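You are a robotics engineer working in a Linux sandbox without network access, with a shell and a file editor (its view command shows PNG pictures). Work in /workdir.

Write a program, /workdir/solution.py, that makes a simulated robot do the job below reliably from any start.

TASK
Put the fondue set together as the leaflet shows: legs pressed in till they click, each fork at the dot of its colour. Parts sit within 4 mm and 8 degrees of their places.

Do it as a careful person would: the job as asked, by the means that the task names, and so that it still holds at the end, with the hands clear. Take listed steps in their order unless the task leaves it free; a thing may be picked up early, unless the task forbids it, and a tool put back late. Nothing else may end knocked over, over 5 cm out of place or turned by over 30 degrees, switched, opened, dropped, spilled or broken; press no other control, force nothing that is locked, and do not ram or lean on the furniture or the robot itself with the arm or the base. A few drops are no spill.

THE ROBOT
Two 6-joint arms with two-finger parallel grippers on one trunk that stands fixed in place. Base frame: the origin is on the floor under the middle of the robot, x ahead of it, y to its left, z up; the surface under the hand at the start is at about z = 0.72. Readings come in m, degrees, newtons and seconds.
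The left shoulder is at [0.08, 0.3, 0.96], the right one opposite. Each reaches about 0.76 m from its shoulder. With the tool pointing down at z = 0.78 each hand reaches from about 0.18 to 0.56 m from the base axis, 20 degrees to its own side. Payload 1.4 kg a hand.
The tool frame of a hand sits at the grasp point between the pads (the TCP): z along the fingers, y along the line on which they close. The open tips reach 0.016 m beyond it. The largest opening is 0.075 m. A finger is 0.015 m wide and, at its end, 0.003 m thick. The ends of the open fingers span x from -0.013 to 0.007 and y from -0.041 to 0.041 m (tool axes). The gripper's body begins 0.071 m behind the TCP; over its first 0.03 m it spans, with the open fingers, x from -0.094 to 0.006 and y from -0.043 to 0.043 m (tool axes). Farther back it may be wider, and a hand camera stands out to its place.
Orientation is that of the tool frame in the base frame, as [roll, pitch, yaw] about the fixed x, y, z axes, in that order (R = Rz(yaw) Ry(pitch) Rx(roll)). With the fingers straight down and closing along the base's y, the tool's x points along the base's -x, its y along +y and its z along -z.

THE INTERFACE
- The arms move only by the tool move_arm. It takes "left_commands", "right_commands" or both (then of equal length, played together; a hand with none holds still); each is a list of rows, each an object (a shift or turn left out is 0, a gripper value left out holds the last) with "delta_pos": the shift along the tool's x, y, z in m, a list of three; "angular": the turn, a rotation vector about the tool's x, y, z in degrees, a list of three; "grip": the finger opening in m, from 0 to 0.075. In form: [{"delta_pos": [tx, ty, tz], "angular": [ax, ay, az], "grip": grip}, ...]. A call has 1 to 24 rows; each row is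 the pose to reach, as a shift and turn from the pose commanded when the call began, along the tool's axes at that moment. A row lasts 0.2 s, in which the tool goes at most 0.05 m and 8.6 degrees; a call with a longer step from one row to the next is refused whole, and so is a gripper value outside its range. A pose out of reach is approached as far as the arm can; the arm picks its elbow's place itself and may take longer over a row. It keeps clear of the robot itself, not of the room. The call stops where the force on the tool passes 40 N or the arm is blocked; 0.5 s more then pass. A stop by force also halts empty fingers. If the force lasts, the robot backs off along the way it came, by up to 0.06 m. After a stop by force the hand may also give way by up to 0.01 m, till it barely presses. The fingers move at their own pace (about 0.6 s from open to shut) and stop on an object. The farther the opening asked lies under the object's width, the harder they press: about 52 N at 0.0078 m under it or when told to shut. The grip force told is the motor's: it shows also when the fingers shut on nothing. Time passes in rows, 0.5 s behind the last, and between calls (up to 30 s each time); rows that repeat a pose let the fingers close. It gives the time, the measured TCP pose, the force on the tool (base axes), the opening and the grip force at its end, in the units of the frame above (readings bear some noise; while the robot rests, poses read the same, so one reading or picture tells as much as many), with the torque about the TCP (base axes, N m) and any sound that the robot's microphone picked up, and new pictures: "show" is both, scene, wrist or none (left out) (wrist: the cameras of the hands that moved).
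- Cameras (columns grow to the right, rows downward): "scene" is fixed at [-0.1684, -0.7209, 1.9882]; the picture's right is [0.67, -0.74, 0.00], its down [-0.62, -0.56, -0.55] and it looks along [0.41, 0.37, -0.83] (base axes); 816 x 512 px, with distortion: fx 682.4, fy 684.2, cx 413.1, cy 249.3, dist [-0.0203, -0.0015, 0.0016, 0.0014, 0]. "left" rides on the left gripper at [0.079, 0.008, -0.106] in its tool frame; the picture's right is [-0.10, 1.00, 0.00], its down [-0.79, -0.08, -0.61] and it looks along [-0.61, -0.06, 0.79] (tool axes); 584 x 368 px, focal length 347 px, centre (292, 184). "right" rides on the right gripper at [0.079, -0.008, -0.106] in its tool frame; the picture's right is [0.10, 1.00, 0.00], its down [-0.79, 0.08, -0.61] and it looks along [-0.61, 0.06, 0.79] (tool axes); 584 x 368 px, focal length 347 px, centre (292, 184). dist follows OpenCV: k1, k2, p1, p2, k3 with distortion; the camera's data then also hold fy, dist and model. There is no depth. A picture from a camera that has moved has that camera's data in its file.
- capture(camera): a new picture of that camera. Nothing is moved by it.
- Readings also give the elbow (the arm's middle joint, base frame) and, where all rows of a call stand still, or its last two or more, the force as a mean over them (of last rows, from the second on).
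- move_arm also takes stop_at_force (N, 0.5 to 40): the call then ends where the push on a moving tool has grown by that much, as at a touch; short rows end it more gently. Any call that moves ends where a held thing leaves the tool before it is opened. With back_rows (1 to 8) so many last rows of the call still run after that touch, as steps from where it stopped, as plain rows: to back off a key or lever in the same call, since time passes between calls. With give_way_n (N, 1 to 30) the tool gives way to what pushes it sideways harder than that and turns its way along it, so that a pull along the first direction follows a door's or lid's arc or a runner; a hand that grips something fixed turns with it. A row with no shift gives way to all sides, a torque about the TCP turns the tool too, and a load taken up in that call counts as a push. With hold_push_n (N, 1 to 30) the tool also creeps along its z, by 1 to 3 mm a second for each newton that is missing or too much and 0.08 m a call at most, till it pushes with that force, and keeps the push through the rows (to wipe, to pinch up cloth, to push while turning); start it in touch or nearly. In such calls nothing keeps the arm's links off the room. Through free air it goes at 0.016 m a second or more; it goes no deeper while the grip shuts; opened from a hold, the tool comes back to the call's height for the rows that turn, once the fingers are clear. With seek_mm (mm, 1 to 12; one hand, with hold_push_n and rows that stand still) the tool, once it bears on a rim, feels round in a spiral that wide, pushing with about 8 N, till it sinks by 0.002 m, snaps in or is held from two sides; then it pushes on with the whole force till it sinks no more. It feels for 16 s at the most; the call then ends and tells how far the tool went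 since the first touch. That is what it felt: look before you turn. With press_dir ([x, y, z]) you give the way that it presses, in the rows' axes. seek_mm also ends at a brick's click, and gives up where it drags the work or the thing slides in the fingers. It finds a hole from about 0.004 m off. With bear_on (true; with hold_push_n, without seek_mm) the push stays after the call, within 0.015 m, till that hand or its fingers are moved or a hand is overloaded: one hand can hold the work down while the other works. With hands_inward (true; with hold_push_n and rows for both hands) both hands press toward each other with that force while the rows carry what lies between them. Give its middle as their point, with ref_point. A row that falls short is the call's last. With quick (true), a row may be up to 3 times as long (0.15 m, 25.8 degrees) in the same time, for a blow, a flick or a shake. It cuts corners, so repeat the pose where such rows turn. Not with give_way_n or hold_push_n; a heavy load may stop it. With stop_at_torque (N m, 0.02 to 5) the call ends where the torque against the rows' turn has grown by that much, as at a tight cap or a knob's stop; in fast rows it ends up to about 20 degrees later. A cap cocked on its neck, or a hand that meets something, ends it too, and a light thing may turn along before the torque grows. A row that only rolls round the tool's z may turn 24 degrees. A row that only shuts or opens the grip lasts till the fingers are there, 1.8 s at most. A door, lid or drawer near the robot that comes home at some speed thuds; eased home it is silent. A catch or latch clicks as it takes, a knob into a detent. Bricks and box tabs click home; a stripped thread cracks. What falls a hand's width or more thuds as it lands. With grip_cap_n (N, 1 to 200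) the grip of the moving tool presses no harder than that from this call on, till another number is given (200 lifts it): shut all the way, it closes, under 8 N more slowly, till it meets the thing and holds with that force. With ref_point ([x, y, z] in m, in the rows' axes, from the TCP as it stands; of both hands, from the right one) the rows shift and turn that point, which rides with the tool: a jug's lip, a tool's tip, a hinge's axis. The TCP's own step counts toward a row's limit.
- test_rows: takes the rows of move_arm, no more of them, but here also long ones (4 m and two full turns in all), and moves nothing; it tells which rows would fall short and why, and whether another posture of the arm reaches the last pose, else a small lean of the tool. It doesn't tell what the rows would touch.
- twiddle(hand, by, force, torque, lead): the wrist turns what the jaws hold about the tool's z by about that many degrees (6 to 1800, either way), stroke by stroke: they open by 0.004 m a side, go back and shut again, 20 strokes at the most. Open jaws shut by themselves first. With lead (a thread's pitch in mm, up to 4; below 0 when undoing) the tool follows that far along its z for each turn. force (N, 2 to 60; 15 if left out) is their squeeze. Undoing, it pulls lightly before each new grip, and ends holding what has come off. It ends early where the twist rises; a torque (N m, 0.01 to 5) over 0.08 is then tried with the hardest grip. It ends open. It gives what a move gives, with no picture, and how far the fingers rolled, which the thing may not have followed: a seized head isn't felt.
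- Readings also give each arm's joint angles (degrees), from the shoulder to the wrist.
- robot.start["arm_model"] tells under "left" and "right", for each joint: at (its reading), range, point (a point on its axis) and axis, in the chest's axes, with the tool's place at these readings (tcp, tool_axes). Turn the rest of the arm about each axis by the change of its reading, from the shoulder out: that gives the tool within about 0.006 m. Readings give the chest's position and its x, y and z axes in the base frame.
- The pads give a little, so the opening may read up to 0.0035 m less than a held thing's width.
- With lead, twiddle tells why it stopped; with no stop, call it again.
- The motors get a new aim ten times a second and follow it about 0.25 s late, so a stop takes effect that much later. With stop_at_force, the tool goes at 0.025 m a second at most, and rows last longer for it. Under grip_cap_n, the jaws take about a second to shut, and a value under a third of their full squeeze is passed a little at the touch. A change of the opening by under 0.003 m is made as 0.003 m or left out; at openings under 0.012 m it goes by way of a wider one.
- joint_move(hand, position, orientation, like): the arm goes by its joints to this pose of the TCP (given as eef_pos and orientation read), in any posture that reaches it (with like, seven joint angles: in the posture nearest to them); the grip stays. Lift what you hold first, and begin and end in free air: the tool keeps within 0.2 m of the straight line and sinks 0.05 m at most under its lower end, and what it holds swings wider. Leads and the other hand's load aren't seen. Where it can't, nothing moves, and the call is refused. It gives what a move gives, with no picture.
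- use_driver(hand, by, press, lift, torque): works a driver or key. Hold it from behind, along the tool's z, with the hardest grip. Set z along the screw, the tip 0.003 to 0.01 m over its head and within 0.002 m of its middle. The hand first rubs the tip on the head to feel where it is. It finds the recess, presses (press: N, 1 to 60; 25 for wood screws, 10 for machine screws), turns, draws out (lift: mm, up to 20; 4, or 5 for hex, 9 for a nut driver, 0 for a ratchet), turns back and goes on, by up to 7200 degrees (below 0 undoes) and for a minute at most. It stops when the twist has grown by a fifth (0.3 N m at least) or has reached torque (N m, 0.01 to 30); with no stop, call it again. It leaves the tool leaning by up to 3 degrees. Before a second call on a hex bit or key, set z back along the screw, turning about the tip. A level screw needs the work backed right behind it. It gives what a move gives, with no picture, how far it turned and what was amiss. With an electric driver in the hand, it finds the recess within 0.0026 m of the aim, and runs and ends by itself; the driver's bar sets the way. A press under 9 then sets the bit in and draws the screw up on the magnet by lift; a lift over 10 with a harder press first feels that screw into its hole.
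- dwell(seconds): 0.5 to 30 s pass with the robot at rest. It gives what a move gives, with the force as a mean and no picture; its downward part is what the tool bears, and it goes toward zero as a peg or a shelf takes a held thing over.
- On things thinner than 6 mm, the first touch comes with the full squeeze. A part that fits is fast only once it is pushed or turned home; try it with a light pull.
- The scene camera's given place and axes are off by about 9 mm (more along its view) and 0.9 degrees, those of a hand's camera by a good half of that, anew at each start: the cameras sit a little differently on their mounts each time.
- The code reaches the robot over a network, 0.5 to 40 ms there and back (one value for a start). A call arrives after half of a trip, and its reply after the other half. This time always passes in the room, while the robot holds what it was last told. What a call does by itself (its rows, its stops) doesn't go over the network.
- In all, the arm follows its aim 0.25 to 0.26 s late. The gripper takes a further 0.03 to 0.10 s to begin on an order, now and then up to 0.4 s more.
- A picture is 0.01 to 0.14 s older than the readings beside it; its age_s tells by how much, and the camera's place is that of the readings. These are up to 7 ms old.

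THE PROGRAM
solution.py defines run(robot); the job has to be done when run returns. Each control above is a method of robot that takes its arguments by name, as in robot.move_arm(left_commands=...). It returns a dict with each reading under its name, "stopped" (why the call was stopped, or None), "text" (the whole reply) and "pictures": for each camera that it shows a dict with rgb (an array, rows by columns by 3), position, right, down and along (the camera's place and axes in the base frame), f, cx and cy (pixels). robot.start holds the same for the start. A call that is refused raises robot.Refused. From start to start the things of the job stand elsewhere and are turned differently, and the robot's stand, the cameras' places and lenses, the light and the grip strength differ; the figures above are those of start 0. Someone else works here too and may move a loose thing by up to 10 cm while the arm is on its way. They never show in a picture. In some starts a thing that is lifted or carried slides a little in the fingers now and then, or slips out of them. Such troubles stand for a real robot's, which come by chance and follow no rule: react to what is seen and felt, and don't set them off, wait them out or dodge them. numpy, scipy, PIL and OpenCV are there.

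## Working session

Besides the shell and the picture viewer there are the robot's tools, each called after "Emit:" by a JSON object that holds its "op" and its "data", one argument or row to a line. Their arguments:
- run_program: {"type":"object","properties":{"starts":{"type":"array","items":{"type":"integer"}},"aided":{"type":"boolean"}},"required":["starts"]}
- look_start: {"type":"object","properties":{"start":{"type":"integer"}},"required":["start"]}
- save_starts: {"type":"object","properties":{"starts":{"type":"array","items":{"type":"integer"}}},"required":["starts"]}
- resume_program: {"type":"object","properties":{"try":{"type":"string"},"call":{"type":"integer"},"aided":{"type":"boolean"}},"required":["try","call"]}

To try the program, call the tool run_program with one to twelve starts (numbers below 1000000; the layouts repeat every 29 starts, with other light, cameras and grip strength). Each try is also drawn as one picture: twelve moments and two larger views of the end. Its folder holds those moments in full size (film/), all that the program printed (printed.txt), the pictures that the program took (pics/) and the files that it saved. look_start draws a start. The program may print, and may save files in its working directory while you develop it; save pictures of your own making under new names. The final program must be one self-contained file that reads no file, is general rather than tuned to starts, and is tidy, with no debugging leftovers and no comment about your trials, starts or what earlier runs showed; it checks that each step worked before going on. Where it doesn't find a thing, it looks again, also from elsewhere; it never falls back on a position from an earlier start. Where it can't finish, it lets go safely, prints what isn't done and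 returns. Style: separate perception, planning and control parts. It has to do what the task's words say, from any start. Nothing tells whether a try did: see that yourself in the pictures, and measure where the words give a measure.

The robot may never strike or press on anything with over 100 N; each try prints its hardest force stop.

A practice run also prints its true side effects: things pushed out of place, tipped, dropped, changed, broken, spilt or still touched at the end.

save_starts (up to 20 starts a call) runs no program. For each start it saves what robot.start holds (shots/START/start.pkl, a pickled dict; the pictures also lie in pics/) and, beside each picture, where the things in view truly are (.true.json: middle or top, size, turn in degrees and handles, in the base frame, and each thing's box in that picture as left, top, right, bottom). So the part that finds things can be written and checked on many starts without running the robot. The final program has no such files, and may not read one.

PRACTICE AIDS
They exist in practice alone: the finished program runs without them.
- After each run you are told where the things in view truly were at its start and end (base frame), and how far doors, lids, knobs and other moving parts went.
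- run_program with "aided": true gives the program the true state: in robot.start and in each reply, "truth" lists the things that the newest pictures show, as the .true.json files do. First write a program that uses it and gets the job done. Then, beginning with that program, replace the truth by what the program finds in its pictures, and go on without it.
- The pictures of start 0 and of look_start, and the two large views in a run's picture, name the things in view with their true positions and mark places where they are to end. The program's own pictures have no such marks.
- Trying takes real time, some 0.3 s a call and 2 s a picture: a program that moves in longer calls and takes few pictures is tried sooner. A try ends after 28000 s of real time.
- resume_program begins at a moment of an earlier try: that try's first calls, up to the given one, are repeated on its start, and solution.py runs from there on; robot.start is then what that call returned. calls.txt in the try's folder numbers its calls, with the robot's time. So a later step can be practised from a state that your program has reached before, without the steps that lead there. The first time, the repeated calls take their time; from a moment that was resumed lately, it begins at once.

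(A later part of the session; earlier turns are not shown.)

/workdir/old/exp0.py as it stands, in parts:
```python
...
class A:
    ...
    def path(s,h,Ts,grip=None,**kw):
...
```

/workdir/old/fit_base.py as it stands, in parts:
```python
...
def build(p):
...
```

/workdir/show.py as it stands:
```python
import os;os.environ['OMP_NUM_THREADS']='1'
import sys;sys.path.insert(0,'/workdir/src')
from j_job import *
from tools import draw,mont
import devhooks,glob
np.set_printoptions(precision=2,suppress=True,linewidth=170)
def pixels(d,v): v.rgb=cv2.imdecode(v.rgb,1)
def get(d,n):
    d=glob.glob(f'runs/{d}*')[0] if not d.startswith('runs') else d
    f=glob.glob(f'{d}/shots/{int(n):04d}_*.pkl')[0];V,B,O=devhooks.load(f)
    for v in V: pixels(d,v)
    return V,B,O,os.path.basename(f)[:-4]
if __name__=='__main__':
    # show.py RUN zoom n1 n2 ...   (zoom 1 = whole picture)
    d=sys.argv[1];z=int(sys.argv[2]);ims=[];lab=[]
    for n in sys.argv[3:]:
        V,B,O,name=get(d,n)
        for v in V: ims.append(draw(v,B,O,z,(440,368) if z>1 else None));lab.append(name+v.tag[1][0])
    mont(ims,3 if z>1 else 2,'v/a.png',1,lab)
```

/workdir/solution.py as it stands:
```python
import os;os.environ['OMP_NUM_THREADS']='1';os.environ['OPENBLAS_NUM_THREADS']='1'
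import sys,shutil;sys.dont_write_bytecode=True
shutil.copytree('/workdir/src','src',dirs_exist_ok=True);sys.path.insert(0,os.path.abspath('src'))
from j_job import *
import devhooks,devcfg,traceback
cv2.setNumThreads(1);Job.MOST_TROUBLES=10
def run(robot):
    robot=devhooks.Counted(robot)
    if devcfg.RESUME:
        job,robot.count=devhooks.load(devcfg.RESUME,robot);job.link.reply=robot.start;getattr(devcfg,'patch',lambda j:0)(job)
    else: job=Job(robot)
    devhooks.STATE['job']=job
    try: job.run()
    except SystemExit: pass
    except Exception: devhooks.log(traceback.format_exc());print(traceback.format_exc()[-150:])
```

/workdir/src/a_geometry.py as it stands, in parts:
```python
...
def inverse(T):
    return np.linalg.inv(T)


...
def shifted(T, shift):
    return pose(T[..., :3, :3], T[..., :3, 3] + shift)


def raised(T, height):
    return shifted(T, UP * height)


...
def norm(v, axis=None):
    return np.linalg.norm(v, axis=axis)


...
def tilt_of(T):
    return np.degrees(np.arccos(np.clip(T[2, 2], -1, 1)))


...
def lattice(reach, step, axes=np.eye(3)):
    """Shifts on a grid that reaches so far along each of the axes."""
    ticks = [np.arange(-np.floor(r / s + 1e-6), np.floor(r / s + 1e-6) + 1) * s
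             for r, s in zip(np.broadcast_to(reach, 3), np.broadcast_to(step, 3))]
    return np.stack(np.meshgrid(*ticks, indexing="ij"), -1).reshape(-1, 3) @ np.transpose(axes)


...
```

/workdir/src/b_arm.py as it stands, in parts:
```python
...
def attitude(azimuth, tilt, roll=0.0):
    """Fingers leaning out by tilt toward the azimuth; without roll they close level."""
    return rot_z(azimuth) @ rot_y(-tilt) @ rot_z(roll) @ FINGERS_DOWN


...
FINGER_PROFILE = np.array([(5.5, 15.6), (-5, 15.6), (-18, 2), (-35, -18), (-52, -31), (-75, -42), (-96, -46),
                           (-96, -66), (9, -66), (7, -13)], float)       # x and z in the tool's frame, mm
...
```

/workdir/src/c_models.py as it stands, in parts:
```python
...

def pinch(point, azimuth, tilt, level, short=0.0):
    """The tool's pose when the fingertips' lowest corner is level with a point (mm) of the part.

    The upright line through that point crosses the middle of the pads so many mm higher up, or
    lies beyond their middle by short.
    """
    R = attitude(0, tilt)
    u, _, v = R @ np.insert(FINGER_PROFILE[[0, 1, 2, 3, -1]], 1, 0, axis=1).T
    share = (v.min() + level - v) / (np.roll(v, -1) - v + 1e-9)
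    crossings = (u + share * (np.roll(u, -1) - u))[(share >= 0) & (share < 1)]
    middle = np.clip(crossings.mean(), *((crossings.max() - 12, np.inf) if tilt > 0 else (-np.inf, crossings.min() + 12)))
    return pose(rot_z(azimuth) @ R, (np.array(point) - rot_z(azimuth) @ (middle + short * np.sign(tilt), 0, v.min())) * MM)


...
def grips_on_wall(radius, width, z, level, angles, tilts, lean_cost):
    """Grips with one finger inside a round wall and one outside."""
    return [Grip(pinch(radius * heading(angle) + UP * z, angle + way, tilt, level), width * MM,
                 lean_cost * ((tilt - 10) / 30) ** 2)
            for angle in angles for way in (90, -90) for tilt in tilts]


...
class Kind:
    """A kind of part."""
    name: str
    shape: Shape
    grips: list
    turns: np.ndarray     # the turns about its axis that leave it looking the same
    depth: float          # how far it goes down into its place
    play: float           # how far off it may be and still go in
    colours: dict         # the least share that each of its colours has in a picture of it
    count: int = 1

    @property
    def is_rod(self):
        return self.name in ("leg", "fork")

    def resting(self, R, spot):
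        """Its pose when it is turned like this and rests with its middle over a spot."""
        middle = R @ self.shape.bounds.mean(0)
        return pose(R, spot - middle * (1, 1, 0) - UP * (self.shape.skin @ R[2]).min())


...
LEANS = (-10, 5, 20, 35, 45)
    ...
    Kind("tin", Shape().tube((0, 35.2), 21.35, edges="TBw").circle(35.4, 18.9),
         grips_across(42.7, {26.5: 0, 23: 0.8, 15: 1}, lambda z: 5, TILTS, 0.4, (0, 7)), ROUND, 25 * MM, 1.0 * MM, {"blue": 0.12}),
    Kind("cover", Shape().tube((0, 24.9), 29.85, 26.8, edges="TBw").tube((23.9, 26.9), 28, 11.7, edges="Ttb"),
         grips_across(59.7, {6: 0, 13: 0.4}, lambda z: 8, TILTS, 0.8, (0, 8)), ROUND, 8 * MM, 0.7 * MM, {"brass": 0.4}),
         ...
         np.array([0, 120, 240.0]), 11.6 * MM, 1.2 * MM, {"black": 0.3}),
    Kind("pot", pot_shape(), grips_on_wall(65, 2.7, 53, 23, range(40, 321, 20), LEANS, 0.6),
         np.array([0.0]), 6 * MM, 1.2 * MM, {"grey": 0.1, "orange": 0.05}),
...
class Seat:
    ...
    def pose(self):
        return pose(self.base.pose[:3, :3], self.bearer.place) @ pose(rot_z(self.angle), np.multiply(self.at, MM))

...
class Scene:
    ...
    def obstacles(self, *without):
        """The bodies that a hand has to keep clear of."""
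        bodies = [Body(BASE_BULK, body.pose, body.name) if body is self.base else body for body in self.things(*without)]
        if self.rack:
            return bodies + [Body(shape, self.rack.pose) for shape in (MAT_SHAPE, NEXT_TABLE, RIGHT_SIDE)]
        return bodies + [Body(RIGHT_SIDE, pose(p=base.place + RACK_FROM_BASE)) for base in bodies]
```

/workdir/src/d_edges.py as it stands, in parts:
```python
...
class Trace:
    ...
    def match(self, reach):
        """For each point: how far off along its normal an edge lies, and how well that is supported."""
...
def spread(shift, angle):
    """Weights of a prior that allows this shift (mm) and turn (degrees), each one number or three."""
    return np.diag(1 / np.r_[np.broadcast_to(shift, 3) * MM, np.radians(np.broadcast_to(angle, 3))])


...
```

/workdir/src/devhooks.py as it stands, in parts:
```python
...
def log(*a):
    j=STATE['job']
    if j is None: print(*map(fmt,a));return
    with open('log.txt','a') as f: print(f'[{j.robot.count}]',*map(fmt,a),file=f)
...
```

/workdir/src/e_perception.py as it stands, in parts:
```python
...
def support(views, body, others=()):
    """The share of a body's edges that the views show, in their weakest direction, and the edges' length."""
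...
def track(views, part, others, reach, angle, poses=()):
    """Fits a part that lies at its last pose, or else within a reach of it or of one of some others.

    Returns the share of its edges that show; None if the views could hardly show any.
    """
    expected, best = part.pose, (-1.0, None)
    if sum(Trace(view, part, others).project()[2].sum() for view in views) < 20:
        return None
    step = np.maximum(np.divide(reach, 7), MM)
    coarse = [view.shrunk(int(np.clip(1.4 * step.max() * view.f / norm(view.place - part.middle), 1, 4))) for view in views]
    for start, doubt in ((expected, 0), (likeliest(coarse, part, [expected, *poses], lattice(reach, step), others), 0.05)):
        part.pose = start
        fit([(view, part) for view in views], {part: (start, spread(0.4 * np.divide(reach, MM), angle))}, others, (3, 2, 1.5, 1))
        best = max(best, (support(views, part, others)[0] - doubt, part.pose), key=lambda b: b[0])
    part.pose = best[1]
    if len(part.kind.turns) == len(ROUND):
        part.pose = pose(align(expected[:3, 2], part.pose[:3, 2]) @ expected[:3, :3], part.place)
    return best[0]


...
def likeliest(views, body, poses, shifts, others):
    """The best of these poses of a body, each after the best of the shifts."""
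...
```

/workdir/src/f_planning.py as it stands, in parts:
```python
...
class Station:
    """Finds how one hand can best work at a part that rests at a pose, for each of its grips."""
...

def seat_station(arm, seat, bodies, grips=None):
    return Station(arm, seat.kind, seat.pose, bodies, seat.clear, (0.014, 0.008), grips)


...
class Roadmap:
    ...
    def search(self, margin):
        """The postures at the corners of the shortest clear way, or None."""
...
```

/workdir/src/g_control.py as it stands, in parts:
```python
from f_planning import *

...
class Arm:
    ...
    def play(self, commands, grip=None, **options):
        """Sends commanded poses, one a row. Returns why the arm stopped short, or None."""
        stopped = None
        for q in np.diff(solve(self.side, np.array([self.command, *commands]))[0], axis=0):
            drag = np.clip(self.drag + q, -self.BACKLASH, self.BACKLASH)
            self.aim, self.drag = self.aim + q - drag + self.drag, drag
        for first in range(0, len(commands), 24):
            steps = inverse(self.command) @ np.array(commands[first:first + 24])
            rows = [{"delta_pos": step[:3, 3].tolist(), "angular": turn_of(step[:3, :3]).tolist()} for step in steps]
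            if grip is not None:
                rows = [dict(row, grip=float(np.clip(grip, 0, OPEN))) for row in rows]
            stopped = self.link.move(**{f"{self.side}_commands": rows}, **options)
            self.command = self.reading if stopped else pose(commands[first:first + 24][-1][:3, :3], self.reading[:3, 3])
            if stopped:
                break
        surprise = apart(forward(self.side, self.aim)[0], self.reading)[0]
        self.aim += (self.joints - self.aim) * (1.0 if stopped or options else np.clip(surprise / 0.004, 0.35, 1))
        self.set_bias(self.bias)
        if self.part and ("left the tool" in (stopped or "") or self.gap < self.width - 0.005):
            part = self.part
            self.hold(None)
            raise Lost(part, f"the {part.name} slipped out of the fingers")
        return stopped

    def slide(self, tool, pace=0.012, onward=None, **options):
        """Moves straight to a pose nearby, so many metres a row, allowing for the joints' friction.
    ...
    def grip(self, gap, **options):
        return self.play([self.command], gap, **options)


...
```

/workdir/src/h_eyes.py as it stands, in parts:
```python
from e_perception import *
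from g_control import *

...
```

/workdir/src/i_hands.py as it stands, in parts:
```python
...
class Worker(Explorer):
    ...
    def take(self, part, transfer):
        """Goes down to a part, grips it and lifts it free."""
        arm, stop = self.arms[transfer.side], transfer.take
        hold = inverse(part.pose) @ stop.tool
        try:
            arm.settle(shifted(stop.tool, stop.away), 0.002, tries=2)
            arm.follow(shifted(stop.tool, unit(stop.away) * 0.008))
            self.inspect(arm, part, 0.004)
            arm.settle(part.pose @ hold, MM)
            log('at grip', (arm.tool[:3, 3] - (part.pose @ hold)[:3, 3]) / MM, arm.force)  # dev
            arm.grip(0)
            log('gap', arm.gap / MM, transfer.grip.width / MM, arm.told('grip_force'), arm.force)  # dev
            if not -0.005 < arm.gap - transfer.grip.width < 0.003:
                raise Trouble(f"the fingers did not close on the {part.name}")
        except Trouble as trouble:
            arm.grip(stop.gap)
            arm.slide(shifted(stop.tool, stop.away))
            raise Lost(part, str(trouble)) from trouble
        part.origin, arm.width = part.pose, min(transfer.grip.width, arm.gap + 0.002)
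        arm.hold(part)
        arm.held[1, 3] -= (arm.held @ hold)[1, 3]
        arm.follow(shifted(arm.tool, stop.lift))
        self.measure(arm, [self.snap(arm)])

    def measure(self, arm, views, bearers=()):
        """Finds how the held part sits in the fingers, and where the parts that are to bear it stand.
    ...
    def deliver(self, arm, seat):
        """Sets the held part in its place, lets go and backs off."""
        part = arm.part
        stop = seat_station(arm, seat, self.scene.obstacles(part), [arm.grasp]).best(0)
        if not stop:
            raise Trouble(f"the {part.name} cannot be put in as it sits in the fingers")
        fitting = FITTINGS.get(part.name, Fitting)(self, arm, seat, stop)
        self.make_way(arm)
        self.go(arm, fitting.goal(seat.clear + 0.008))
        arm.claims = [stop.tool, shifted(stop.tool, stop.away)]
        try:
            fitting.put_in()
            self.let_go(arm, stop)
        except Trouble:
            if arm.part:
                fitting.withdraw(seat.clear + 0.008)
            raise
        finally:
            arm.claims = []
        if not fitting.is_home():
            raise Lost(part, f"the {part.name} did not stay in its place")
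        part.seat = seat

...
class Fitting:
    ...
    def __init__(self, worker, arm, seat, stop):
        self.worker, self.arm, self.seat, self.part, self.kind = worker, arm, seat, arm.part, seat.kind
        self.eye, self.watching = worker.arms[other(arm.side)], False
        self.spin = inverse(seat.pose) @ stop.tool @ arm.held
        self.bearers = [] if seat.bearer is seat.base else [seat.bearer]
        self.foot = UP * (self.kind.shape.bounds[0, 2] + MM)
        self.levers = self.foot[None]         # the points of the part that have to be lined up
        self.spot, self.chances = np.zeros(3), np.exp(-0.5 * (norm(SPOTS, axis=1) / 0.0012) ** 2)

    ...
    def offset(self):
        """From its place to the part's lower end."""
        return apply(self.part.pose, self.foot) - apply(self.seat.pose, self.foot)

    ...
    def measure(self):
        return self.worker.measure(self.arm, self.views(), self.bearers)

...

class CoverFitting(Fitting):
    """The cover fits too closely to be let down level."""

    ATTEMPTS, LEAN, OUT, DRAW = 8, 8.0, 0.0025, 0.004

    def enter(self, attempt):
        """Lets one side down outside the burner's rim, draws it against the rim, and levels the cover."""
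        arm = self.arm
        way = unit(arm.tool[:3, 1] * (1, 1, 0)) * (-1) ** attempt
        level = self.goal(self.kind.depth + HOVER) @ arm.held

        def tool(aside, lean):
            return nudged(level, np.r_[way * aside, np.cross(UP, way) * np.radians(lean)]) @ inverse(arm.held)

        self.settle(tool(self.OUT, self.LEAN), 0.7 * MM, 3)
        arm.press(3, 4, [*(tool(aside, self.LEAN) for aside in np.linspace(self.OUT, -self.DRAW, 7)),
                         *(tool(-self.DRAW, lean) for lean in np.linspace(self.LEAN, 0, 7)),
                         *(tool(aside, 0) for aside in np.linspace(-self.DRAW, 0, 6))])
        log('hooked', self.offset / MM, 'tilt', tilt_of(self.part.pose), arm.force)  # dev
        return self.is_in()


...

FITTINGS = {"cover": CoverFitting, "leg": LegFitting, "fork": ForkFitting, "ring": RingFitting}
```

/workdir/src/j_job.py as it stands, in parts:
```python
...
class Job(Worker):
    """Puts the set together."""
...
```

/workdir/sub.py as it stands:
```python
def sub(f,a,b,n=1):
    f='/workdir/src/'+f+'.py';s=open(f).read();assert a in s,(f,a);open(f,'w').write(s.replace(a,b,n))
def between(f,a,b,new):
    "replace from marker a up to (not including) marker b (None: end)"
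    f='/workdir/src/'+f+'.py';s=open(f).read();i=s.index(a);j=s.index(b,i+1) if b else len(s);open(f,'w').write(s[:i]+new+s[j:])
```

View /workdir/runs/023_start58/film.png

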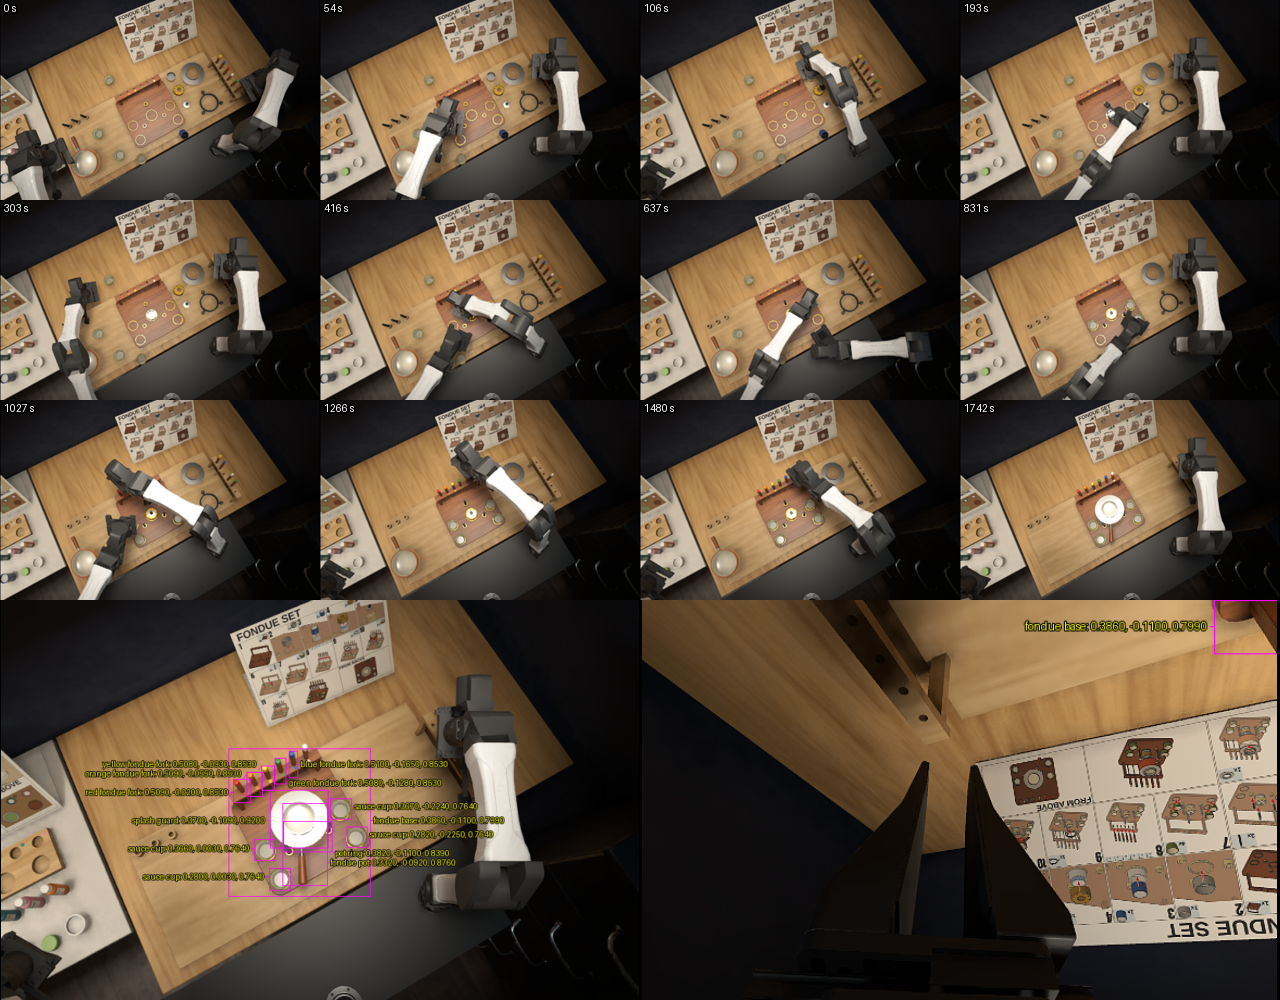

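```bash
cd /workdir; sed -n '/====.*pot/,/====.*guard/p' runs/023_start58/log.txt | grep -E 'inspect|grip|gap|measure 1' | cut -c1-140|head -24; echo;  sed -n '/====.*pot/,/====.*guard/p' runs/023_start75/log.txt | grep -E '====|gap [0-9.]+ [0-9]' | cut -c1-140; echo; awk -F'[][]' '$2>=82 && $2<=260' runs/023_start58/log.txt | grep -vE 'measure|settled|inspect'| cut -c1-120 | sed -n '1,60p'
```

```text
[1049] ==== pot left 1.08 from [305.6,295.3,729.1] lean 10.11 grip [45.6,-46.7,69.2] open 22.70
[1053] inspect pot 0.74 moved [1.5,1.6,-2.0] tilt 0.42 bias [0.0,0.0,0.0]
[1055] inspect pot 0.75 moved [0.7,-0.2,-0.2] tilt 0.41 bias [0.0,0.0,0.0]
[1057] at grip [-0.5,-0.1,0.2] [1.0,0.7,0.6]
[1058] gap 5.90 2.70 52.60 [-2.1,0.8,3.6]
[1067] ==== pot left 1.56 from [309.5,300.0,726.8] lean 9.96 grip [45.6,-46.7,69.2] open 22.70
[1070] inspect pot 0.77 moved [-1.0,-0.6,0.3] tilt 0.37 bias [0.0,0.0,0.0]
[1072] inspect pot 0.74 moved [0.2,0.0,0.0] tilt 0.33 bias [0.0,0.0,0.0]
[1073] at grip [0.3,0.5,-0.3] [0.4,-0.3,1.3]
[1074] gap 5.90 2.70 51.90 [-2.0,0.8,2.3]
[1083] ==== pot left 2.04 from [311.7,303.6,726.9] lean 9.98 grip [45.6,-46.7,69.2] open 22.70
[1086] inspect pot 0.77 moved [-1.4,-0.5,0.3] tilt 0.36 bias [0.0,0.0,0.0]
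[1089] inspect pot 0.74 moved [0.2,-0.0,-0.3] tilt 0.35 bias [0.0,0.0,0.0]
[1090] at grip [0.4,0.7,-0.1] [-0.5,-0.1,1.8]
[1091] gap 5.90 2.70 52.30 [-1.2,-0.2,3.6]
[1100] ==== pot left 1.95 from [313.7,306.7,727.1] lean 19.91 grip [53.9,36.9,69.5] open 22.70
[1104] inspect pot 0.65 moved [-1.5,0.7,0.6] tilt 0.45 bias [0.0,0.0,0.0]
[1106] inspect pot 0.71 moved [0.7,0.7,0.1] tilt 0.63 bias [0.0,0.0,0.0]
[1109] at grip [0.1,-0.9,0.2] [1.1,-0.6,-0.1]
[1110] gap 4.10 2.70 51.70 [-2.3,0.8,0.0]
[1112] measure 1 0.65 slid [1.5,-0.8,-1.5] [-0.8,-0.0,-0.3] bias [0.0,0.0,0.0] gap 4.10
[1119] measure 2 0.66 slid [-0.6,0.1,0.6] [0.1,-0.2,-0.1] bias [-1.3,-1.0,-1.2] gap 4.10
[1126] measure 2 0.67 slid [-0.3,0.1,0.4] [-0.0,-0.1,-0.0] bias [-2.4,-1.2,-2.1] gap 4.10
[1133] measure 2 0.69 slid [0.1,0.2,-0.5] [-0.3,0.1,-0.0] bias [-2.6,-1.4,-1.8] gap 4.10

[920] ==== pot left 1.42 from [369.8,271.0,729.1] lean 10.05 grip [45.6,-46.7,69.2] open 22.70
[926] ==== pot left 1.41 from [371.1,273.8,727.5] lean 10.28 grip [45.6,-46.7,69.2] open 22.70
[934] gap 6.10 2.70 58.60 [0.6,1.0,3.0]
[943] ==== pot left 1.88 from [371.3,275.3,727.2] lean 9.96 grip [45.6,-46.7,69.2] open 22.70
[952] gap 6.10 2.70 58.60 [0.3,0.5,3.8]
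[961] ==== pot left 2.36 from [370.8,278.0,727.2] lean 9.94 grip [45.6,-46.7,69.2] open 22.70
[969] gap 6.10 2.70 58.30 [0.2,0.6,5.5]
[978] ==== pot left 2.83 from [370.1,281.6,727.2] lean 9.95 grip [45.6,-46.7,69.2] open 22.70
[986] gap 6.10 2.70 59.30 [-2.4,0.9,3.4]
[995] ==== pot left 0.73 from [370.1,284.6,727.3] lean 5.02 grip [42.5,-50.5,69.0] open 22.70
[1003] gap 5.30 2.70 58.90 [-0.5,-0.6,2.9]
[1015] ==== pot right 0.20 from [359.5,166.9,728.0] lean 19.92 grip [38.1,-53.1,69.5] open 22.70
[1025] gap 3.40 2.70 58.50 [-1.2,-2.7,-0.1]
[1050] ==== guard right 0.08 from [519.2,-433.4,730.8] lean 21.01 grip [38.3,4.4,28.5] open 22.40

[82] CHECKPOINT burner cpu 46 t 142
[82] ==== tin left 3.86 from [204.8,-213.1,729.3] lean 6.30 grip [0.1,0.0,42.5] open 62.70
[92] at grip [0.2,0.0,1.2] [-0.4,-0.4,1.0]
[93] gap 41.40 42.70 51.80 [2.2,-2.0,2.1]
[99] hover [0.9,0.5,39.0] tilt 1.56 yaw -0.09
[104] hover [0.7,0.9,27.5] tilt 1.38 yaw 0.17
[109] pecked [-0.3,-0.2,6.5] tilt 0.31 [-0.2,0.5,1.0]
[110] pressed [2.0,2.1,2.7] tilt 1.28 [-3.2,3.4,4.4]
[111] down [1.6,2.4,3.6] tilt 2.76
[113] hover [-0.3,2.0,23.8] tilt 1.47 yaw -0.08
[117] pecked [-0.3,0.7,4.2] tilt 0.13 [-1.1,3.4,-0.2]
[118] pressed [1.6,2.1,2.1] tilt 0.97 [-1.9,2.6,4.7]
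[119] down [1.2,1.5,3.2] tilt 1.14
[121] hover [0.8,1.6,23.8] tilt 1.46 yaw -0.14
[126] pecked [0.5,0.8,8.1] tilt 0.13 [0.0,0.6,-0.2]
[127] pressed [2.3,2.4,1.0] tilt 1.22 [-1.5,-2.4,5.5]
[128] down [1.8,1.5,2.6] tilt 1.90
[130] hover [0.8,1.5,22.8] tilt 0.57 yaw -0.00
[135] pecked [-0.3,-0.1,5.3] tilt 0.26 [-1.7,2.9,0.1]
[136] pressed [2.8,1.8,1.0] tilt 1.51 [-0.7,-2.2,5.1]
[137] down [2.1,1.5,2.9] tilt 2.33
[139] hover [0.8,1.8,23.5] tilt 1.23 yaw -0.22
[144] pecked [-0.0,0.3,8.6] tilt 0.09 [0.1,-0.1,0.3]
[145] pressed [1.1,2.6,1.7] tilt 0.94 [-0.8,-1.8,4.9]
[146] down [0.7,2.0,3.3] tilt 1.05
[148] hover [0.8,1.9,24.6] tilt 0.54 yaw -0.00
[152] pecked [0.1,0.5,7.9] tilt 0.07 [0.5,-1.3,-1.0]
[153] pressed [2.2,1.7,1.6] tilt 1.35 [-1.8,1.6,4.7]
[154] down [2.2,1.6,3.4] tilt 2.17
[156] Trouble the tin does not go into its place
[157] CHECKPOINT trouble cpu 72 t 265
[157] set down tin [610.0,129.7,720.0] 0.00
[169] ==== tin left 2.58 from [613.8,128.0,723.4] lean 32.22 grip [-5.7,0.0,42.8] open 62.70
[177] at grip [0.7,-0.0,0.0] [-4.5,1.6,1.1]
[178] gap 41.10 42.70 51.70 [1.7,0.3,1.3]
[181] Trouble the tin cannot be put in as it sits in the fingers
[182] CHECKPOINT trouble cpu 80 t 311
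[182] set down tin [610.0,129.7,720.0] 0.00
[190] ==== tin left 3.04 from [612.2,130.3,721.8] lean 39.80 grip [-6.5,0.0,42.0] open 62.70
[197] at grip [-0.5,-0.2,1.1] [-3.3,0.3,0.9]
[198] gap 41.10 42.70 51.90 [-2.4,1.0,0.8]
[206] hover [2.3,1.9,39.6] tilt 0.15 yaw 0.16
[212] hover [0.1,-0.8,28.0] tilt 0.07 yaw 0.18
[216] pecked [0.3,0.4,3.5] tilt 0.14 [0.5,-0.3,-0.1]
[217] pressed [1.7,-0.1,-0.3] tilt 0.27 [-2.1,3.3,4.2]
[219] down [-0.7,-1.0,0.3] tilt 0.18
[224] PLACED tin 0.72 [-0.3,-0.8,0.2] tilt 0.45 yaw -180.00
[225] CHECKPOINT tin cpu 101 t 376
[225] ==== cover right 0.32 from [421.0,-310.6,729.2] lean 10.35 grip [-3.6,0.0,22.3] open 75.00
[234] at grip [-0.8,0.5,-0.1] [-0.9,-0.1,0.8]
[235] gap 59.20 59.70 51.70 [-0.1,-0.6,1.2]
[242] hover [0.9,-0.6,32.6] tilt 0.29 yaw 0.05
[248] hover [-0.4,-0.7,10.8] tilt 0.12 yaw 0.06
[256] hooked [0.2,-1.0,0.2] tilt 0.20 [1.2,-0.7,4.2]
[258] down [0.1,-1.7,0.1] tilt 0.22
```

```bash
cd /workdir; grep -h -A3 '====.*tin' runs/02[0-3]*/log.txt | grep '====' | cut -c1-120; grep -h 'PLACED tin' runs/02[0-3]*/log.txt; grep -hE 'gap [0-9.]+ [0-9]' runs/02[23]*/log.txt | awk '{printf "%s:%.1f ", $4, $3-$4}' | tr ' ' '\n' | sort -n | uniq -c | awk '{printf "%s(%s) ",$2,$1}'
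```

```text
[79] ==== tin right 2.14 from [209.1,-198.7,729.2] lean 0.44 grip [-2.0,0.0,42.1] open 62.70
[81] ==== tin right 1.87 from [299.1,-311.4,729.2] lean 10.44 grip [-2.9,0.0,42.8] open 62.70
[133] ==== tin right 1.89 from [300.0,-318.5,729.4] lean 10.63 grip [-2.9,0.0,42.8] open 62.70
[105] ==== tin right 1.92 from [351.8,-315.2,729.6] lean 11.54 grip [-2.9,0.0,42.8] open 62.70
[113] ==== tin right 1.92 from [351.8,-312.1,729.9] lean 10.59 grip [-2.9,0.0,42.8] open 62.70
[132] ==== tin right 2.13 from [339.0,-306.6,730.6] lean 20.30 grip [-4.3,0.0,43.0] open 62.70
[151] ==== tin right 2.37 from [337.9,-305.9,729.8] lean 0.33 grip [-2.0,0.0,42.1] open 62.70
[86] ==== tin left 1.99 from [297.9,-196.6,728.3] lean 25.44 grip [-4.3,0.0,43.0] open 62.70
[91] ==== tin left 2.00 from [303.0,-200.6,726.0] lean 30.14 grip [-4.3,0.0,43.0] open 62.70
[114] ==== tin left 1.96 from [520.2,179.5,730.2] lean 19.92 grip [-4.3,0.0,43.0] open 62.70
[135] ==== tin left 2.25 from [520.5,177.9,729.8] lean 29.96 grip [-5.7,0.0,42.8] open 62.70
[82] ==== tin left 3.86 from [204.8,-213.1,729.3] lean 6.30 grip [0.1,0.0,42.5] open 62.70
[169] ==== tin left 2.58 from [613.8,128.0,723.4] lean 32.22 grip [-5.7,0.0,42.8] open 62.70
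[190] ==== tin left 3.04 from [612.2,130.3,721.8] lean 39.80 grip [-6.5,0.0,42.0] open 62.70
[102] ==== tin right 1.92 from [299.3,-311.4,729.3] lean 10.38 grip [-2.9,0.0,42.8] open 62.70
[113] PLACED tin 0.82 [-0.4,0.4,0.5] tilt 0.24 yaw 30.00
[116] PLACED tin 0.79 [0.8,0.8,0.4] tilt 0.92 yaw 20.00
[168] PLACED tin 0.73 [1.2,1.0,0.3] tilt 1.07 yaw 20.00
[224] PLACED tin 0.72 [-0.3,-0.8,0.2] tilt 0.45 yaw -180.00
[135] PLACED tin 0.81 [0.9,0.7,0.6] tilt 0.89 yaw 30.00
2.40:-0.1(1) 2.40:-0.5(1) 2.40:-0.8(1) 2.70:0.1(1) 2.70:0.7(1) 2.70:1.4(1) 2.70:2.6(1) 2.70:3.2(3) 2.70:3.4(4) 6.40:-1.1(1) 6.40:0.0(1) 6.40:0.2(1) 6.40:0.3(2) 6.40:0.4(2) 11.40:-0.2(1) 11.40:-0.3(2) 11.40:-0.6(5) 11.40:-0.7(2) 11.40:-0.8(4) 11.40:-0.9(1) 13.60:-0.4(3) 13.60:-0.5(3) 13.60:-0.7(19) 13.60:-0.8(5) 13.60:-1.0(2) 14.60:-0.1(1) 14.60:-0.2(1) 14.60:-0.5(2) 14.60:0.2(1) 42.70:-1.3(3) 42.70:-1.5(7) 42.70:-1.6(2) 42.70:-1.7(1) 51.80:-0.7(1) 51.80:-0.8(2) 51.80:-0.9(2) 51.80:-1.0(2) 51.80:-1.1(1) 51.80:-1.7(1) 53.00:-0.2(1) 53.00:-0.6(5) 53.00:-0.8(3) 53.00:-1.0(1) 53.00:-1.3(1) 53.00:-1.6(1) 53.00:-1.7(1) 53.00:-1.8(1) 53.00:-1.9(1) 53.00:-2.3(2) 53.00:-2.4(1) 53.00:-2.8(1) 53.00:-2.9(1) 59.70:-0.5(1) 59.70:-0.6(1) 59.70:-0.8(1) 59.70:-0.9(1) 59.70:-1.3(1) 
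```

```bash
cd /workdir; python3 - <<'E'
import sys;sys.path.insert(0,'src')
from c_models import *
for level in (23,11,9.8):
  for tilt in LEANS:
    R = attitude(0, tilt)
    u, _, v = R @ np.insert(FINGER_PROFILE[[0, 1, 2, 3, -1]], 1, 0, axis=1).T
    share = (v.min() + level - v) / (np.roll(v, -1) - v + 1e-9)
    print(level,tilt,(u + share * (np.roll(u, -1) - u))[(share >= 0) & (share < 1)].round(1),end=' | ')
  print()
E
./lg 023_start52 . 150 | head -22; awk -F'[][]' '$2>=45 && $2<=102' runs/023_start75/log.txt | grep -vE 'measure|settled'| cut -c1-120
```

```text
23 -10 [31.7 -5.5] | 23 5 [23.4 -7.4] | 23 20 [18.4 -9.6] | 23 35 [ 15.6 -12.7] | 23 45 [ 14.2 -11.1] | 
11 -10 [17.2 -7. ] | 11 5 [14.4 -5.7] | 11 20 [13.3 -4.5] | 11 35 [13.8 -4.2] | 11 45 [14.5 -5.1] | 
9.8 -10 [15.6 -7.1] | 9.8 5 [13.5 -5.5] | 9.8 20 [12.8 -4. ] | 9.8 35 [13.6 -3.2] | 9.8 45 [14.5 -3.7] | 
[48] CHECKPOINT survey cpu 50 t 108
[48] ==== burner right 1.17 from [677.8,-257.8,726.9] lean 34.56 grip [-6.5,0.0,24.2] open 71.80
[51] inspect burner 0.68 moved [3.6,1.2,-0.1] tilt 13.60
[51] ==== burner right 1.10 from [681.4,-256.6,726.8] lean 36.40 grip [-6.5,0.0,24.2] open 71.80
[54] inspect burner 0.67 moved [0.3,1.2,0.9] tilt 13.51
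[58] inspect burner 0.20 moved [-0.8,-2.1,-0.1] tilt 13.89
[60] Trouble the burner is not where it was
[61] CHECKPOINT trouble cpu 51 t 124
[68]   finding 0.75 [681.7,-256.4,725.4] 13.71
[68] FOUND burner 0.75 [681.7,-256.4,725.4] 13.71
[68] ==== burner right 1.60 from [681.7,-256.4,725.4] lean 36.30 grip [-6.5,0.0,24.2] open 71.80
[73] inspect burner 0.63 moved [-0.6,-0.7,1.5] tilt 13.65
[77] inspect burner 0.71 moved [-0.7,-1.1,0.7] tilt 14.00
[78] at grip [-0.4,-0.9,-0.2] [-4.2,-0.6,1.1]
[79] gap 50.80 51.80 52.10 [-3.3,-0.6,1.0]
[81] measure 1 0.74 slid [-0.0,0.1,-0.4] [0.1,-0.0,-0.1]
[87] measure 2 0.73 slid [0.0,0.1,0.1] [-0.2,0.2,0.6]
[87] hover [1.0,-0.6,15.5] tilt 0.92 yaw 0.85
[91] settled [0.7,-1.0,7.6] tilt 0.20 [0.6,0.9,0.7]
[93] measure 2 0.75 slid [0.0,0.0,-0.1] [0.2,-0.0,-0.1]
[93] hover [-0.1,0.9,8.6] tilt 0.19 yaw 0.12
[95] settled [0.2,0.1,7.9] tilt 0.12 [-1.9,0.5,-0.6]
[48] CHECKPOINT survey cpu 43 t 105
[48] ==== burner right 0.19 from [608.1,-308.3,729.2] lean 20.37 grip [-4.4,0.0,26.5] open 71.80
[52] inspect burner 0.81 moved [0.9,0.0,0.1] tilt 0.47 bias [0.0,0.0,0.0]
[54] inspect burner 0.79 moved [-0.1,0.1,0.3] tilt 0.40 bias [0.0,0.0,0.0]
[56] at grip [-0.3,0.2,-0.5] [-1.2,-0.1,0.2]
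[57] gap 50.90 51.80 59.10 [-1.1,1.0,2.9]
[60] Trouble the burner slipped out of the fingers
[61] CHECKPOINT trouble cpu 45 t 122
[67]   finding 0.00 [601.6,-318.9,819.9] 4.04
[67]   finding 0.71 [608.9,-307.9,729.0] 0.77
[67] FOUND burner 0.71 [608.9,-307.9,729.0] 0.77
[67] ==== burner right 0.46 from [608.9,-307.9,729.0] lean 30.76 grip [-5.3,0.0,26.3] open 71.80
[71] inspect burner 0.81 moved [0.3,0.7,-0.1] tilt 0.34 bias [0.0,0.0,0.0]
[74] inspect burner 0.78 moved [0.1,-0.8,0.1] tilt 0.25 bias [0.0,0.0,0.0]
[77] at grip [-1.4,0.2,-1.2] [2.7,0.2,-0.2]
[78] gap 50.90 51.80 59.40 [0.4,0.3,0.7]
[86] hover [-0.6,-3.1,21.3] tilt 0.16 yaw -0.45
[90] hover [0.2,-1.0,7.3] tilt 0.48 yaw 0.19
[94] pecked [1.3,0.1,0.2] tilt 0.08 [-2.3,-1.9,3.0]
[96] down [1.0,0.9,0.1] tilt 0.11
[101] PLACED burner 0.76 [0.7,1.0,0.2] tilt 0.21 yaw 40.00
[102] CHECKPOINT burner cpu 54 t 174
[102] ==== tin right 1.92 from [299.3,-311.4,729.3] lean 10.38 grip [-2.9,0.0,42.8] open 62.70
```

```bash
cd /workdir; python3 show.py 023_start52 1 54 58 73 77; grep -E '^(5[5-9]) ' runs/023_start52/raw.txt | cut -c1-250
```

```text
55 move_arm {} [('r', 1)] None | t: 117.7 ; left_eef_pos: [0.3251, 0.4492, 1.0333] ; left_force: [-0.2, -0.1, -1.0] ; left_finger_gap: 0.075 ; left_grip_force: 0.0 ; right_eef_pos: [0.6626, -0.2548, 0.7859] ; right_force: [1.0, -0.3, -1.3] ; right_fi
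56 move_arm {} [('r', 4)] None | t: 119.0 ; left_eef_pos: [0.3251, 0.4492, 1.0333] ; left_force: [-0.2, -0.6, 0.1] ; left_finger_gap: 0.075 ; left_grip_force: 0.2 ; right_eef_pos: [0.6715, -0.2541, 0.7736] ; right_force: [-0.8, 0.5, 0.2] ; right_fing
57 move_arm {} [('r', 4)] None | t: 120.3 ; left_eef_pos: [0.3251, 0.4492, 1.0333] ; left_force: [-0.7, 0.0, 0.0] ; left_finger_gap: 0.075 ; left_grip_force: 0.1 ; right_eef_pos: [0.6798, -0.2565, 0.7581] ; right_force: [-3.0, -1.4, 0.1] ; right_fing
59 move_arm {} [('r', 1)] None | t: 121.2 ; left_eef_pos: [0.3251, 0.4492, 1.0333] ; left_force: [-0.4, 1.7, 0.1] ; left_mean force: [0.02, -0.02, -0.26] ; left_finger_gap: 0.075 ; left_grip_force: 0.1 ; right_eef_pos: [0.6798, -0.2566, 0.7579] ; rig
```

View /workdir/v/a.png

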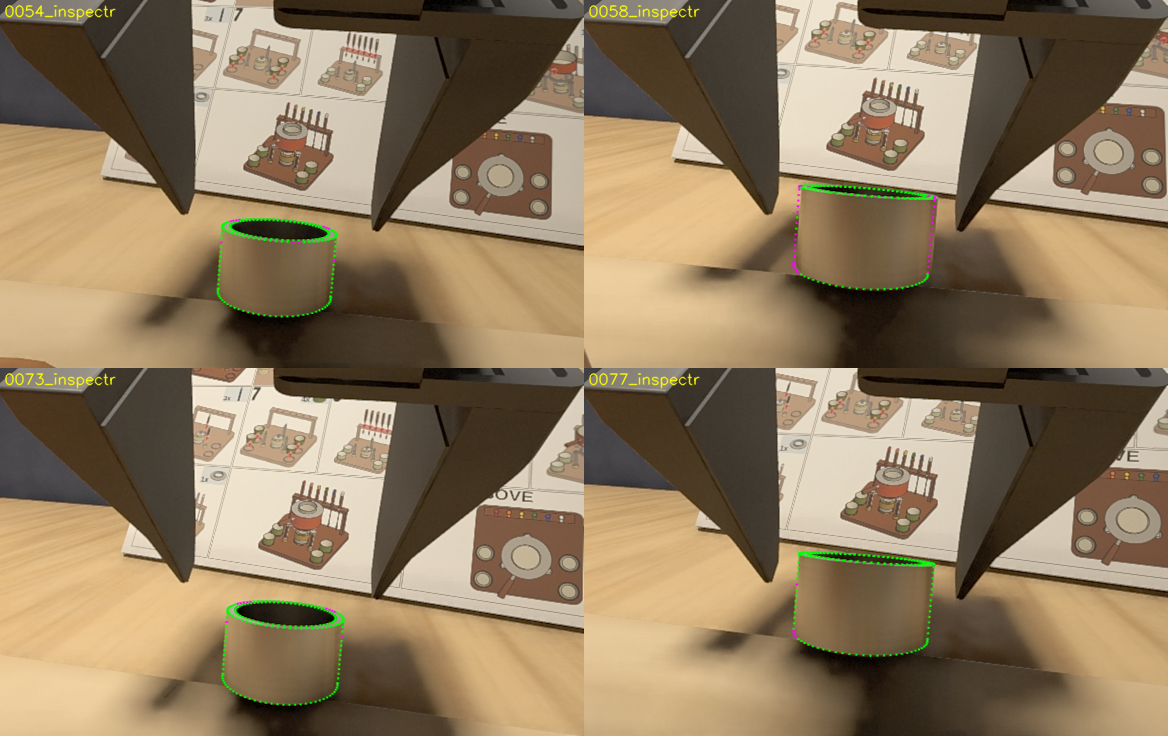

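```bash
cd /workdir; cat > d5.py <<'E'
from show import *
V,B,O,name=get('023_start52',58);part=B[0];T0=part.pose
O=[o for o in O if o.name!='burner']
for reaches in ((3,2,1.5,1),(6,4,3,2,1.5,1),(8,5,3,2,1)):
  for sp in (1.6,4):
    part.pose=shifted(T0,np.array([.8,2.1,.1])*MM)
    fit([(v,part) for v in V],{part:(part.pose,spread(sp,8))},O,reaches)
    print(reaches,sp,support(V,part,O),(part.place-T0[:3,3])/MM,tilt_of(part.pose))
E
python3 d5.py
```

```text
(3, 2, 1.5, 1) 1.6 (0.21330075768831416, 204.18579790350395) [ 0.09  0.01 -0.03] 13.827713075151005
(3, 2, 1.5, 1) 4 (0.2071777926538038, 204.696556010112) [-0.22 -0.04  0.1 ] 13.962184908487208
(6, 4, 3, 2, 1.5, 1) 1.6 (0.7446005550755748, 204.80719328908359) [-0.41 -1.17  0.24] 14.100495137470807
(6, 4, 3, 2, 1.5, 1) 4 (0.7669405950192559, 204.28620767899176) [-0.63 -1.18  0.33] 14.18932169150347
(8, 5, 3, 2, 1) 1.6 (0.7392506343619667, 203.97760774063556) [-0.33 -1.14  0.2 ] 14.071257327334056
(8, 5, 3, 2, 1) 4 (0.7523355705638187, 204.37704237318633) [-0.46 -1.16  0.25] 14.133336592274405
```

```bash
cd /workdir; python3 - <<'E'
from sub import *
between('e_perception','    for start, doubt in ((expected, 0), (likeliest(coarse','    part.pose = best[1]\n    if len(part.kind.turns)','''    scanned, near, wide = likeliest(coarse, part, [expected, *poses], lattice(reach, step), others), (3, 2, 1.5, 1), (6, 4, 3, 2, 1.5, 1)
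    for start, reaches, doubt in ((expected, near, 0), (scanned, near, 0.05), (expected, wide, 0.08), (scanned, wide, 0.08)):
        if reaches is near or best[0] < SURE:
            part.pose = start
            fit([(view, part) for view in views], {part: (start, spread(0.4 * np.divide(reach, MM), angle))}, others, reaches)
            best = max(best, (support(views, part, others)[0] - doubt, part.pose), key=lambda b: b[0])
''')
# wall grips: centred on the pads
sub('c_models','def pinch(point, azimuth, tilt, level, short=0.0):','def pinch(point, azimuth, tilt, level, short=0.0, most=12.0):')
sub('c_models','''    The upright line through that point crosses the middle of the pads so many mm higher up, or
    lies beyond their middle by short.''','''    The upright line through that point crosses the middle of the pads so many mm higher up, or
    lies beyond their middle by short; the pads reach past it by so many mm at the most.''')
sub('c_models','((crossings.max() - 12, np.inf) if tilt > 0 else (-np.inf, crossings.min() + 12))','((crossings.max() - most, np.inf) if tilt > 0 else (-np.inf, crossings.min() + most))')
sub('c_models','angle + way, tilt, level), width','angle + way, tilt, level, most=np.inf), width')
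sub('c_models','grips_on_wall(65, 2.7, 53, 23,','grips_on_wall(65, 4.5, 53, 23,')
# tin: let go a little above its seat
sub('c_models','''    count: int = 1
''','''    count: int = 1
    drops: tuple = (0,)   # how far over its place it may be let go, the best first
''')
sub('c_models','''(0, 7)), ROUND, 25 * MM, 1.0 * MM, {"blue": 0.12}),''','''(0, 7)),
         ROUND, 25 * MM, 1.0 * MM, {"blue": 0.12}, drops=(0.003, 0.005, 0.007)),''')
sub('f_planning','''def seat_station(arm, seat, bodies, grips=None):
    return Station(arm, seat.kind, seat.pose, bodies, seat.clear, (0.014, 0.008), grips)''','''def seat_station(arm, seat, bodies, grips=None, drop=None):
    drop = seat.kind.drops[0] if drop is None else drop
    return Station(arm, seat.kind, raised(seat.pose, drop), bodies, seat.clear - drop, (0.014, 0.008), grips)''')
sub('i_hands','''        stop = seat_station(arm, seat, self.scene.obstacles(part), [arm.grasp]).best(0)
''','''        stops = (seat_station(arm, seat, self.scene.obstacles(part), [arm.grasp], drop).best(0) for drop in part.kind.drops)
        stop = next(filter(None, stops), None)
''')
sub('i_hands','''        self.spin = inverse(seat.pose) @ stop.tool @ arm.held
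''','''        release = inverse(seat.pose) @ stop.tool @ arm.held
        self.spin, self.drop = pose(release[:3, :3]), release[2, 3]
''')
sub('i_hands','''class CoverFitting(Fitting):''','''class TinFitting(Fitting):
    """The fingers would meet the burner's rim, so the tin is let go just over the burner's floor."""

    def lower(self):
        if self.offset[2] > self.drop + MM:
            self.arm.slide(raised(self.arm.tool, self.drop - self.offset[2]))
        is_seen = self.measure()
        log('down', self.offset / MM, 'tilt', tilt_of(self.part.pose))  # dev
        return is_seen and self.offset[2] < self.drop + 0.004 and norm(self.offset[:2]) < 0.005


class CoverFitting(Fitting):''')
sub('i_hands','FITTINGS = {"cover"','FITTINGS = {"tin": TinFitting, "cover"')
# slip seen in the opening
sub('g_control','self.gap < self.width - 0.005)','self.gap < max(0.3 * self.width, self.width - 0.005))')
sub('i_hands','min(transfer.grip.width, arm.gap + 0.002)','min(transfer.grip.width, arm.gap + MM)')
E
cat > build.py <<'E'
"""Joins src/ into one file: python3 build.py OUT"""
import re,sys
mods='a_geometry b_arm c_models d_edges e_perception f_planning g_control h_eyes i_hands j_job'.split()
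head=open('/workdir/src/head.txt').read();parts=[]
for m in mods:
    L=[l for l in open(f'/workdir/src/{m}.py').read().split('\n') if not re.match(r'from [a-j]_\w+ import \*',l) and not l.endswith('# dev')]
    parts.append('\n'.join(L).replace('#final ','').strip('\n'))
s=head+'\n\n\n'.join(parts)+'\n\n\ndef run(robot):\n    cv2.setNumThreads(1)\n    Job(robot).run()\n'
s=re.sub(r'\n{4,}','\n\n\n',s)
assert not re.search(r'\b(log|shot|checkpoint)\(',s.replace('np.log(','')) and 'dev' not in s
compile(s,'solution.py','exec');open(sys.argv[1],'w').write(s);print(len(s.split('\n')),'lines')
E
cat > src/head.txt <<'E'
"""Puts a fondue set together as its leaflet shows.

The hands' cameras fit models of the base and of each part to the edges in their pictures. A planner
picks hand, grip and path for one part after another. One hand then puts the part in while the
other one watches, and each part is looked at again before the next step is begun.
"""

E
python3 build.py v/final.py; grep -h 'left_finger_gap\|right_finger_gap' runs/023_start75/raw.txt | sed -n '50,54p' | cut -c1-400
```

```text
2768 lines
81 move_arm {} [('r', 6)] None | t: 147.3 ; left_eef_pos: [0.3224, 0.4477, 1.0286] ; left_force: [0.8, 0.3, -0.6] ; left_finger_gap: 0.0749 ; left_grip_force: 0.0 ; right_eef_pos: [0.6549, -0.306, 0.8257] ; right_force: [-4.4, -0.4, -1.4] ; right_finger_gap: 0.0509 ; right_grip_force: 58.7
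82 move_arm {} [('r', 11)] None | t: 150.0 ; left_eef_pos: [0.3224, 0.4476, 1.0286] ; left_force: [0.3, 0.7, 1.2] ; left_finger_gap: 0.0749 ; left_grip_force: 0.0 ; right_eef_pos: [0.4921, -0.3041, 0.8868] ; right_force: [2.5, -0.2, -1.2] ; right_finger_gap: 0.0509 ; right_grip_force: 58.8
83 move_arm {} [('r', 12)] None | t: 153.0 ; left_eef_pos: [0.3224, 0.4477, 1.0286] ; left_force: [0.3, -0.4, 0.3] ; left_finger_gap: 0.0749 ; left_grip_force: 0.0 ; right_eef_pos: [0.409, -0.1097, 0.7955] ; right_force: [0.3, -0.4, 1.0] ; right_finger_gap: 0.0509 ; right_grip_force: 58.9
84 move_arm {} [('l', 19)] None | t: 158.2 ; left_eef_pos: [0.3243, -0.0109, 0.8246] ; left_force: [0.7, -1.0, 0.8] ; left_finger_gap: 0.0749 ; left_grip_force: 0.1 ; right_eef_pos: [0.4087, -0.1097, 0.7952] ; right_force: [-0.4, 0.1, 0.8] ; right_finger_gap: 0.0509 ; right_grip_force: 58.8
87 move_arm {} [('r', 1)] None | t: 159.9 ; left_eef_pos: [0.3238, -0.01, 0.8238] ; left_force: [0.6, -0.3, 1.2] ; left_finger_gap: 0.0749 ; left_grip_force: 0.0 ; right_eef_pos: [0.4095, -0.1073, 0.7959] ; right_force: [-1.9, -1.4, 0.1] ; right_finger_gap: 0.0509 ; right_grip_force: 59.3
```

```bash
cd /workdir; ls -l --time-style=full-iso runs/023_start58/log.txt runs/023_start58/film.png | cut -c30-; du -sh runs; df -h /workdir | tail -1; rm -rf runs/00* runs/01[0-7]*
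```

```text
138 1970-01-01 00:00:00.000000000 +0000 runs/023_start58/film.png
575 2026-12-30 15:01:51.724665880 +0000 runs/023_start58/log.txt
2.7G	runs
/dev/vda        252G  4.3G   77G   6% /
```

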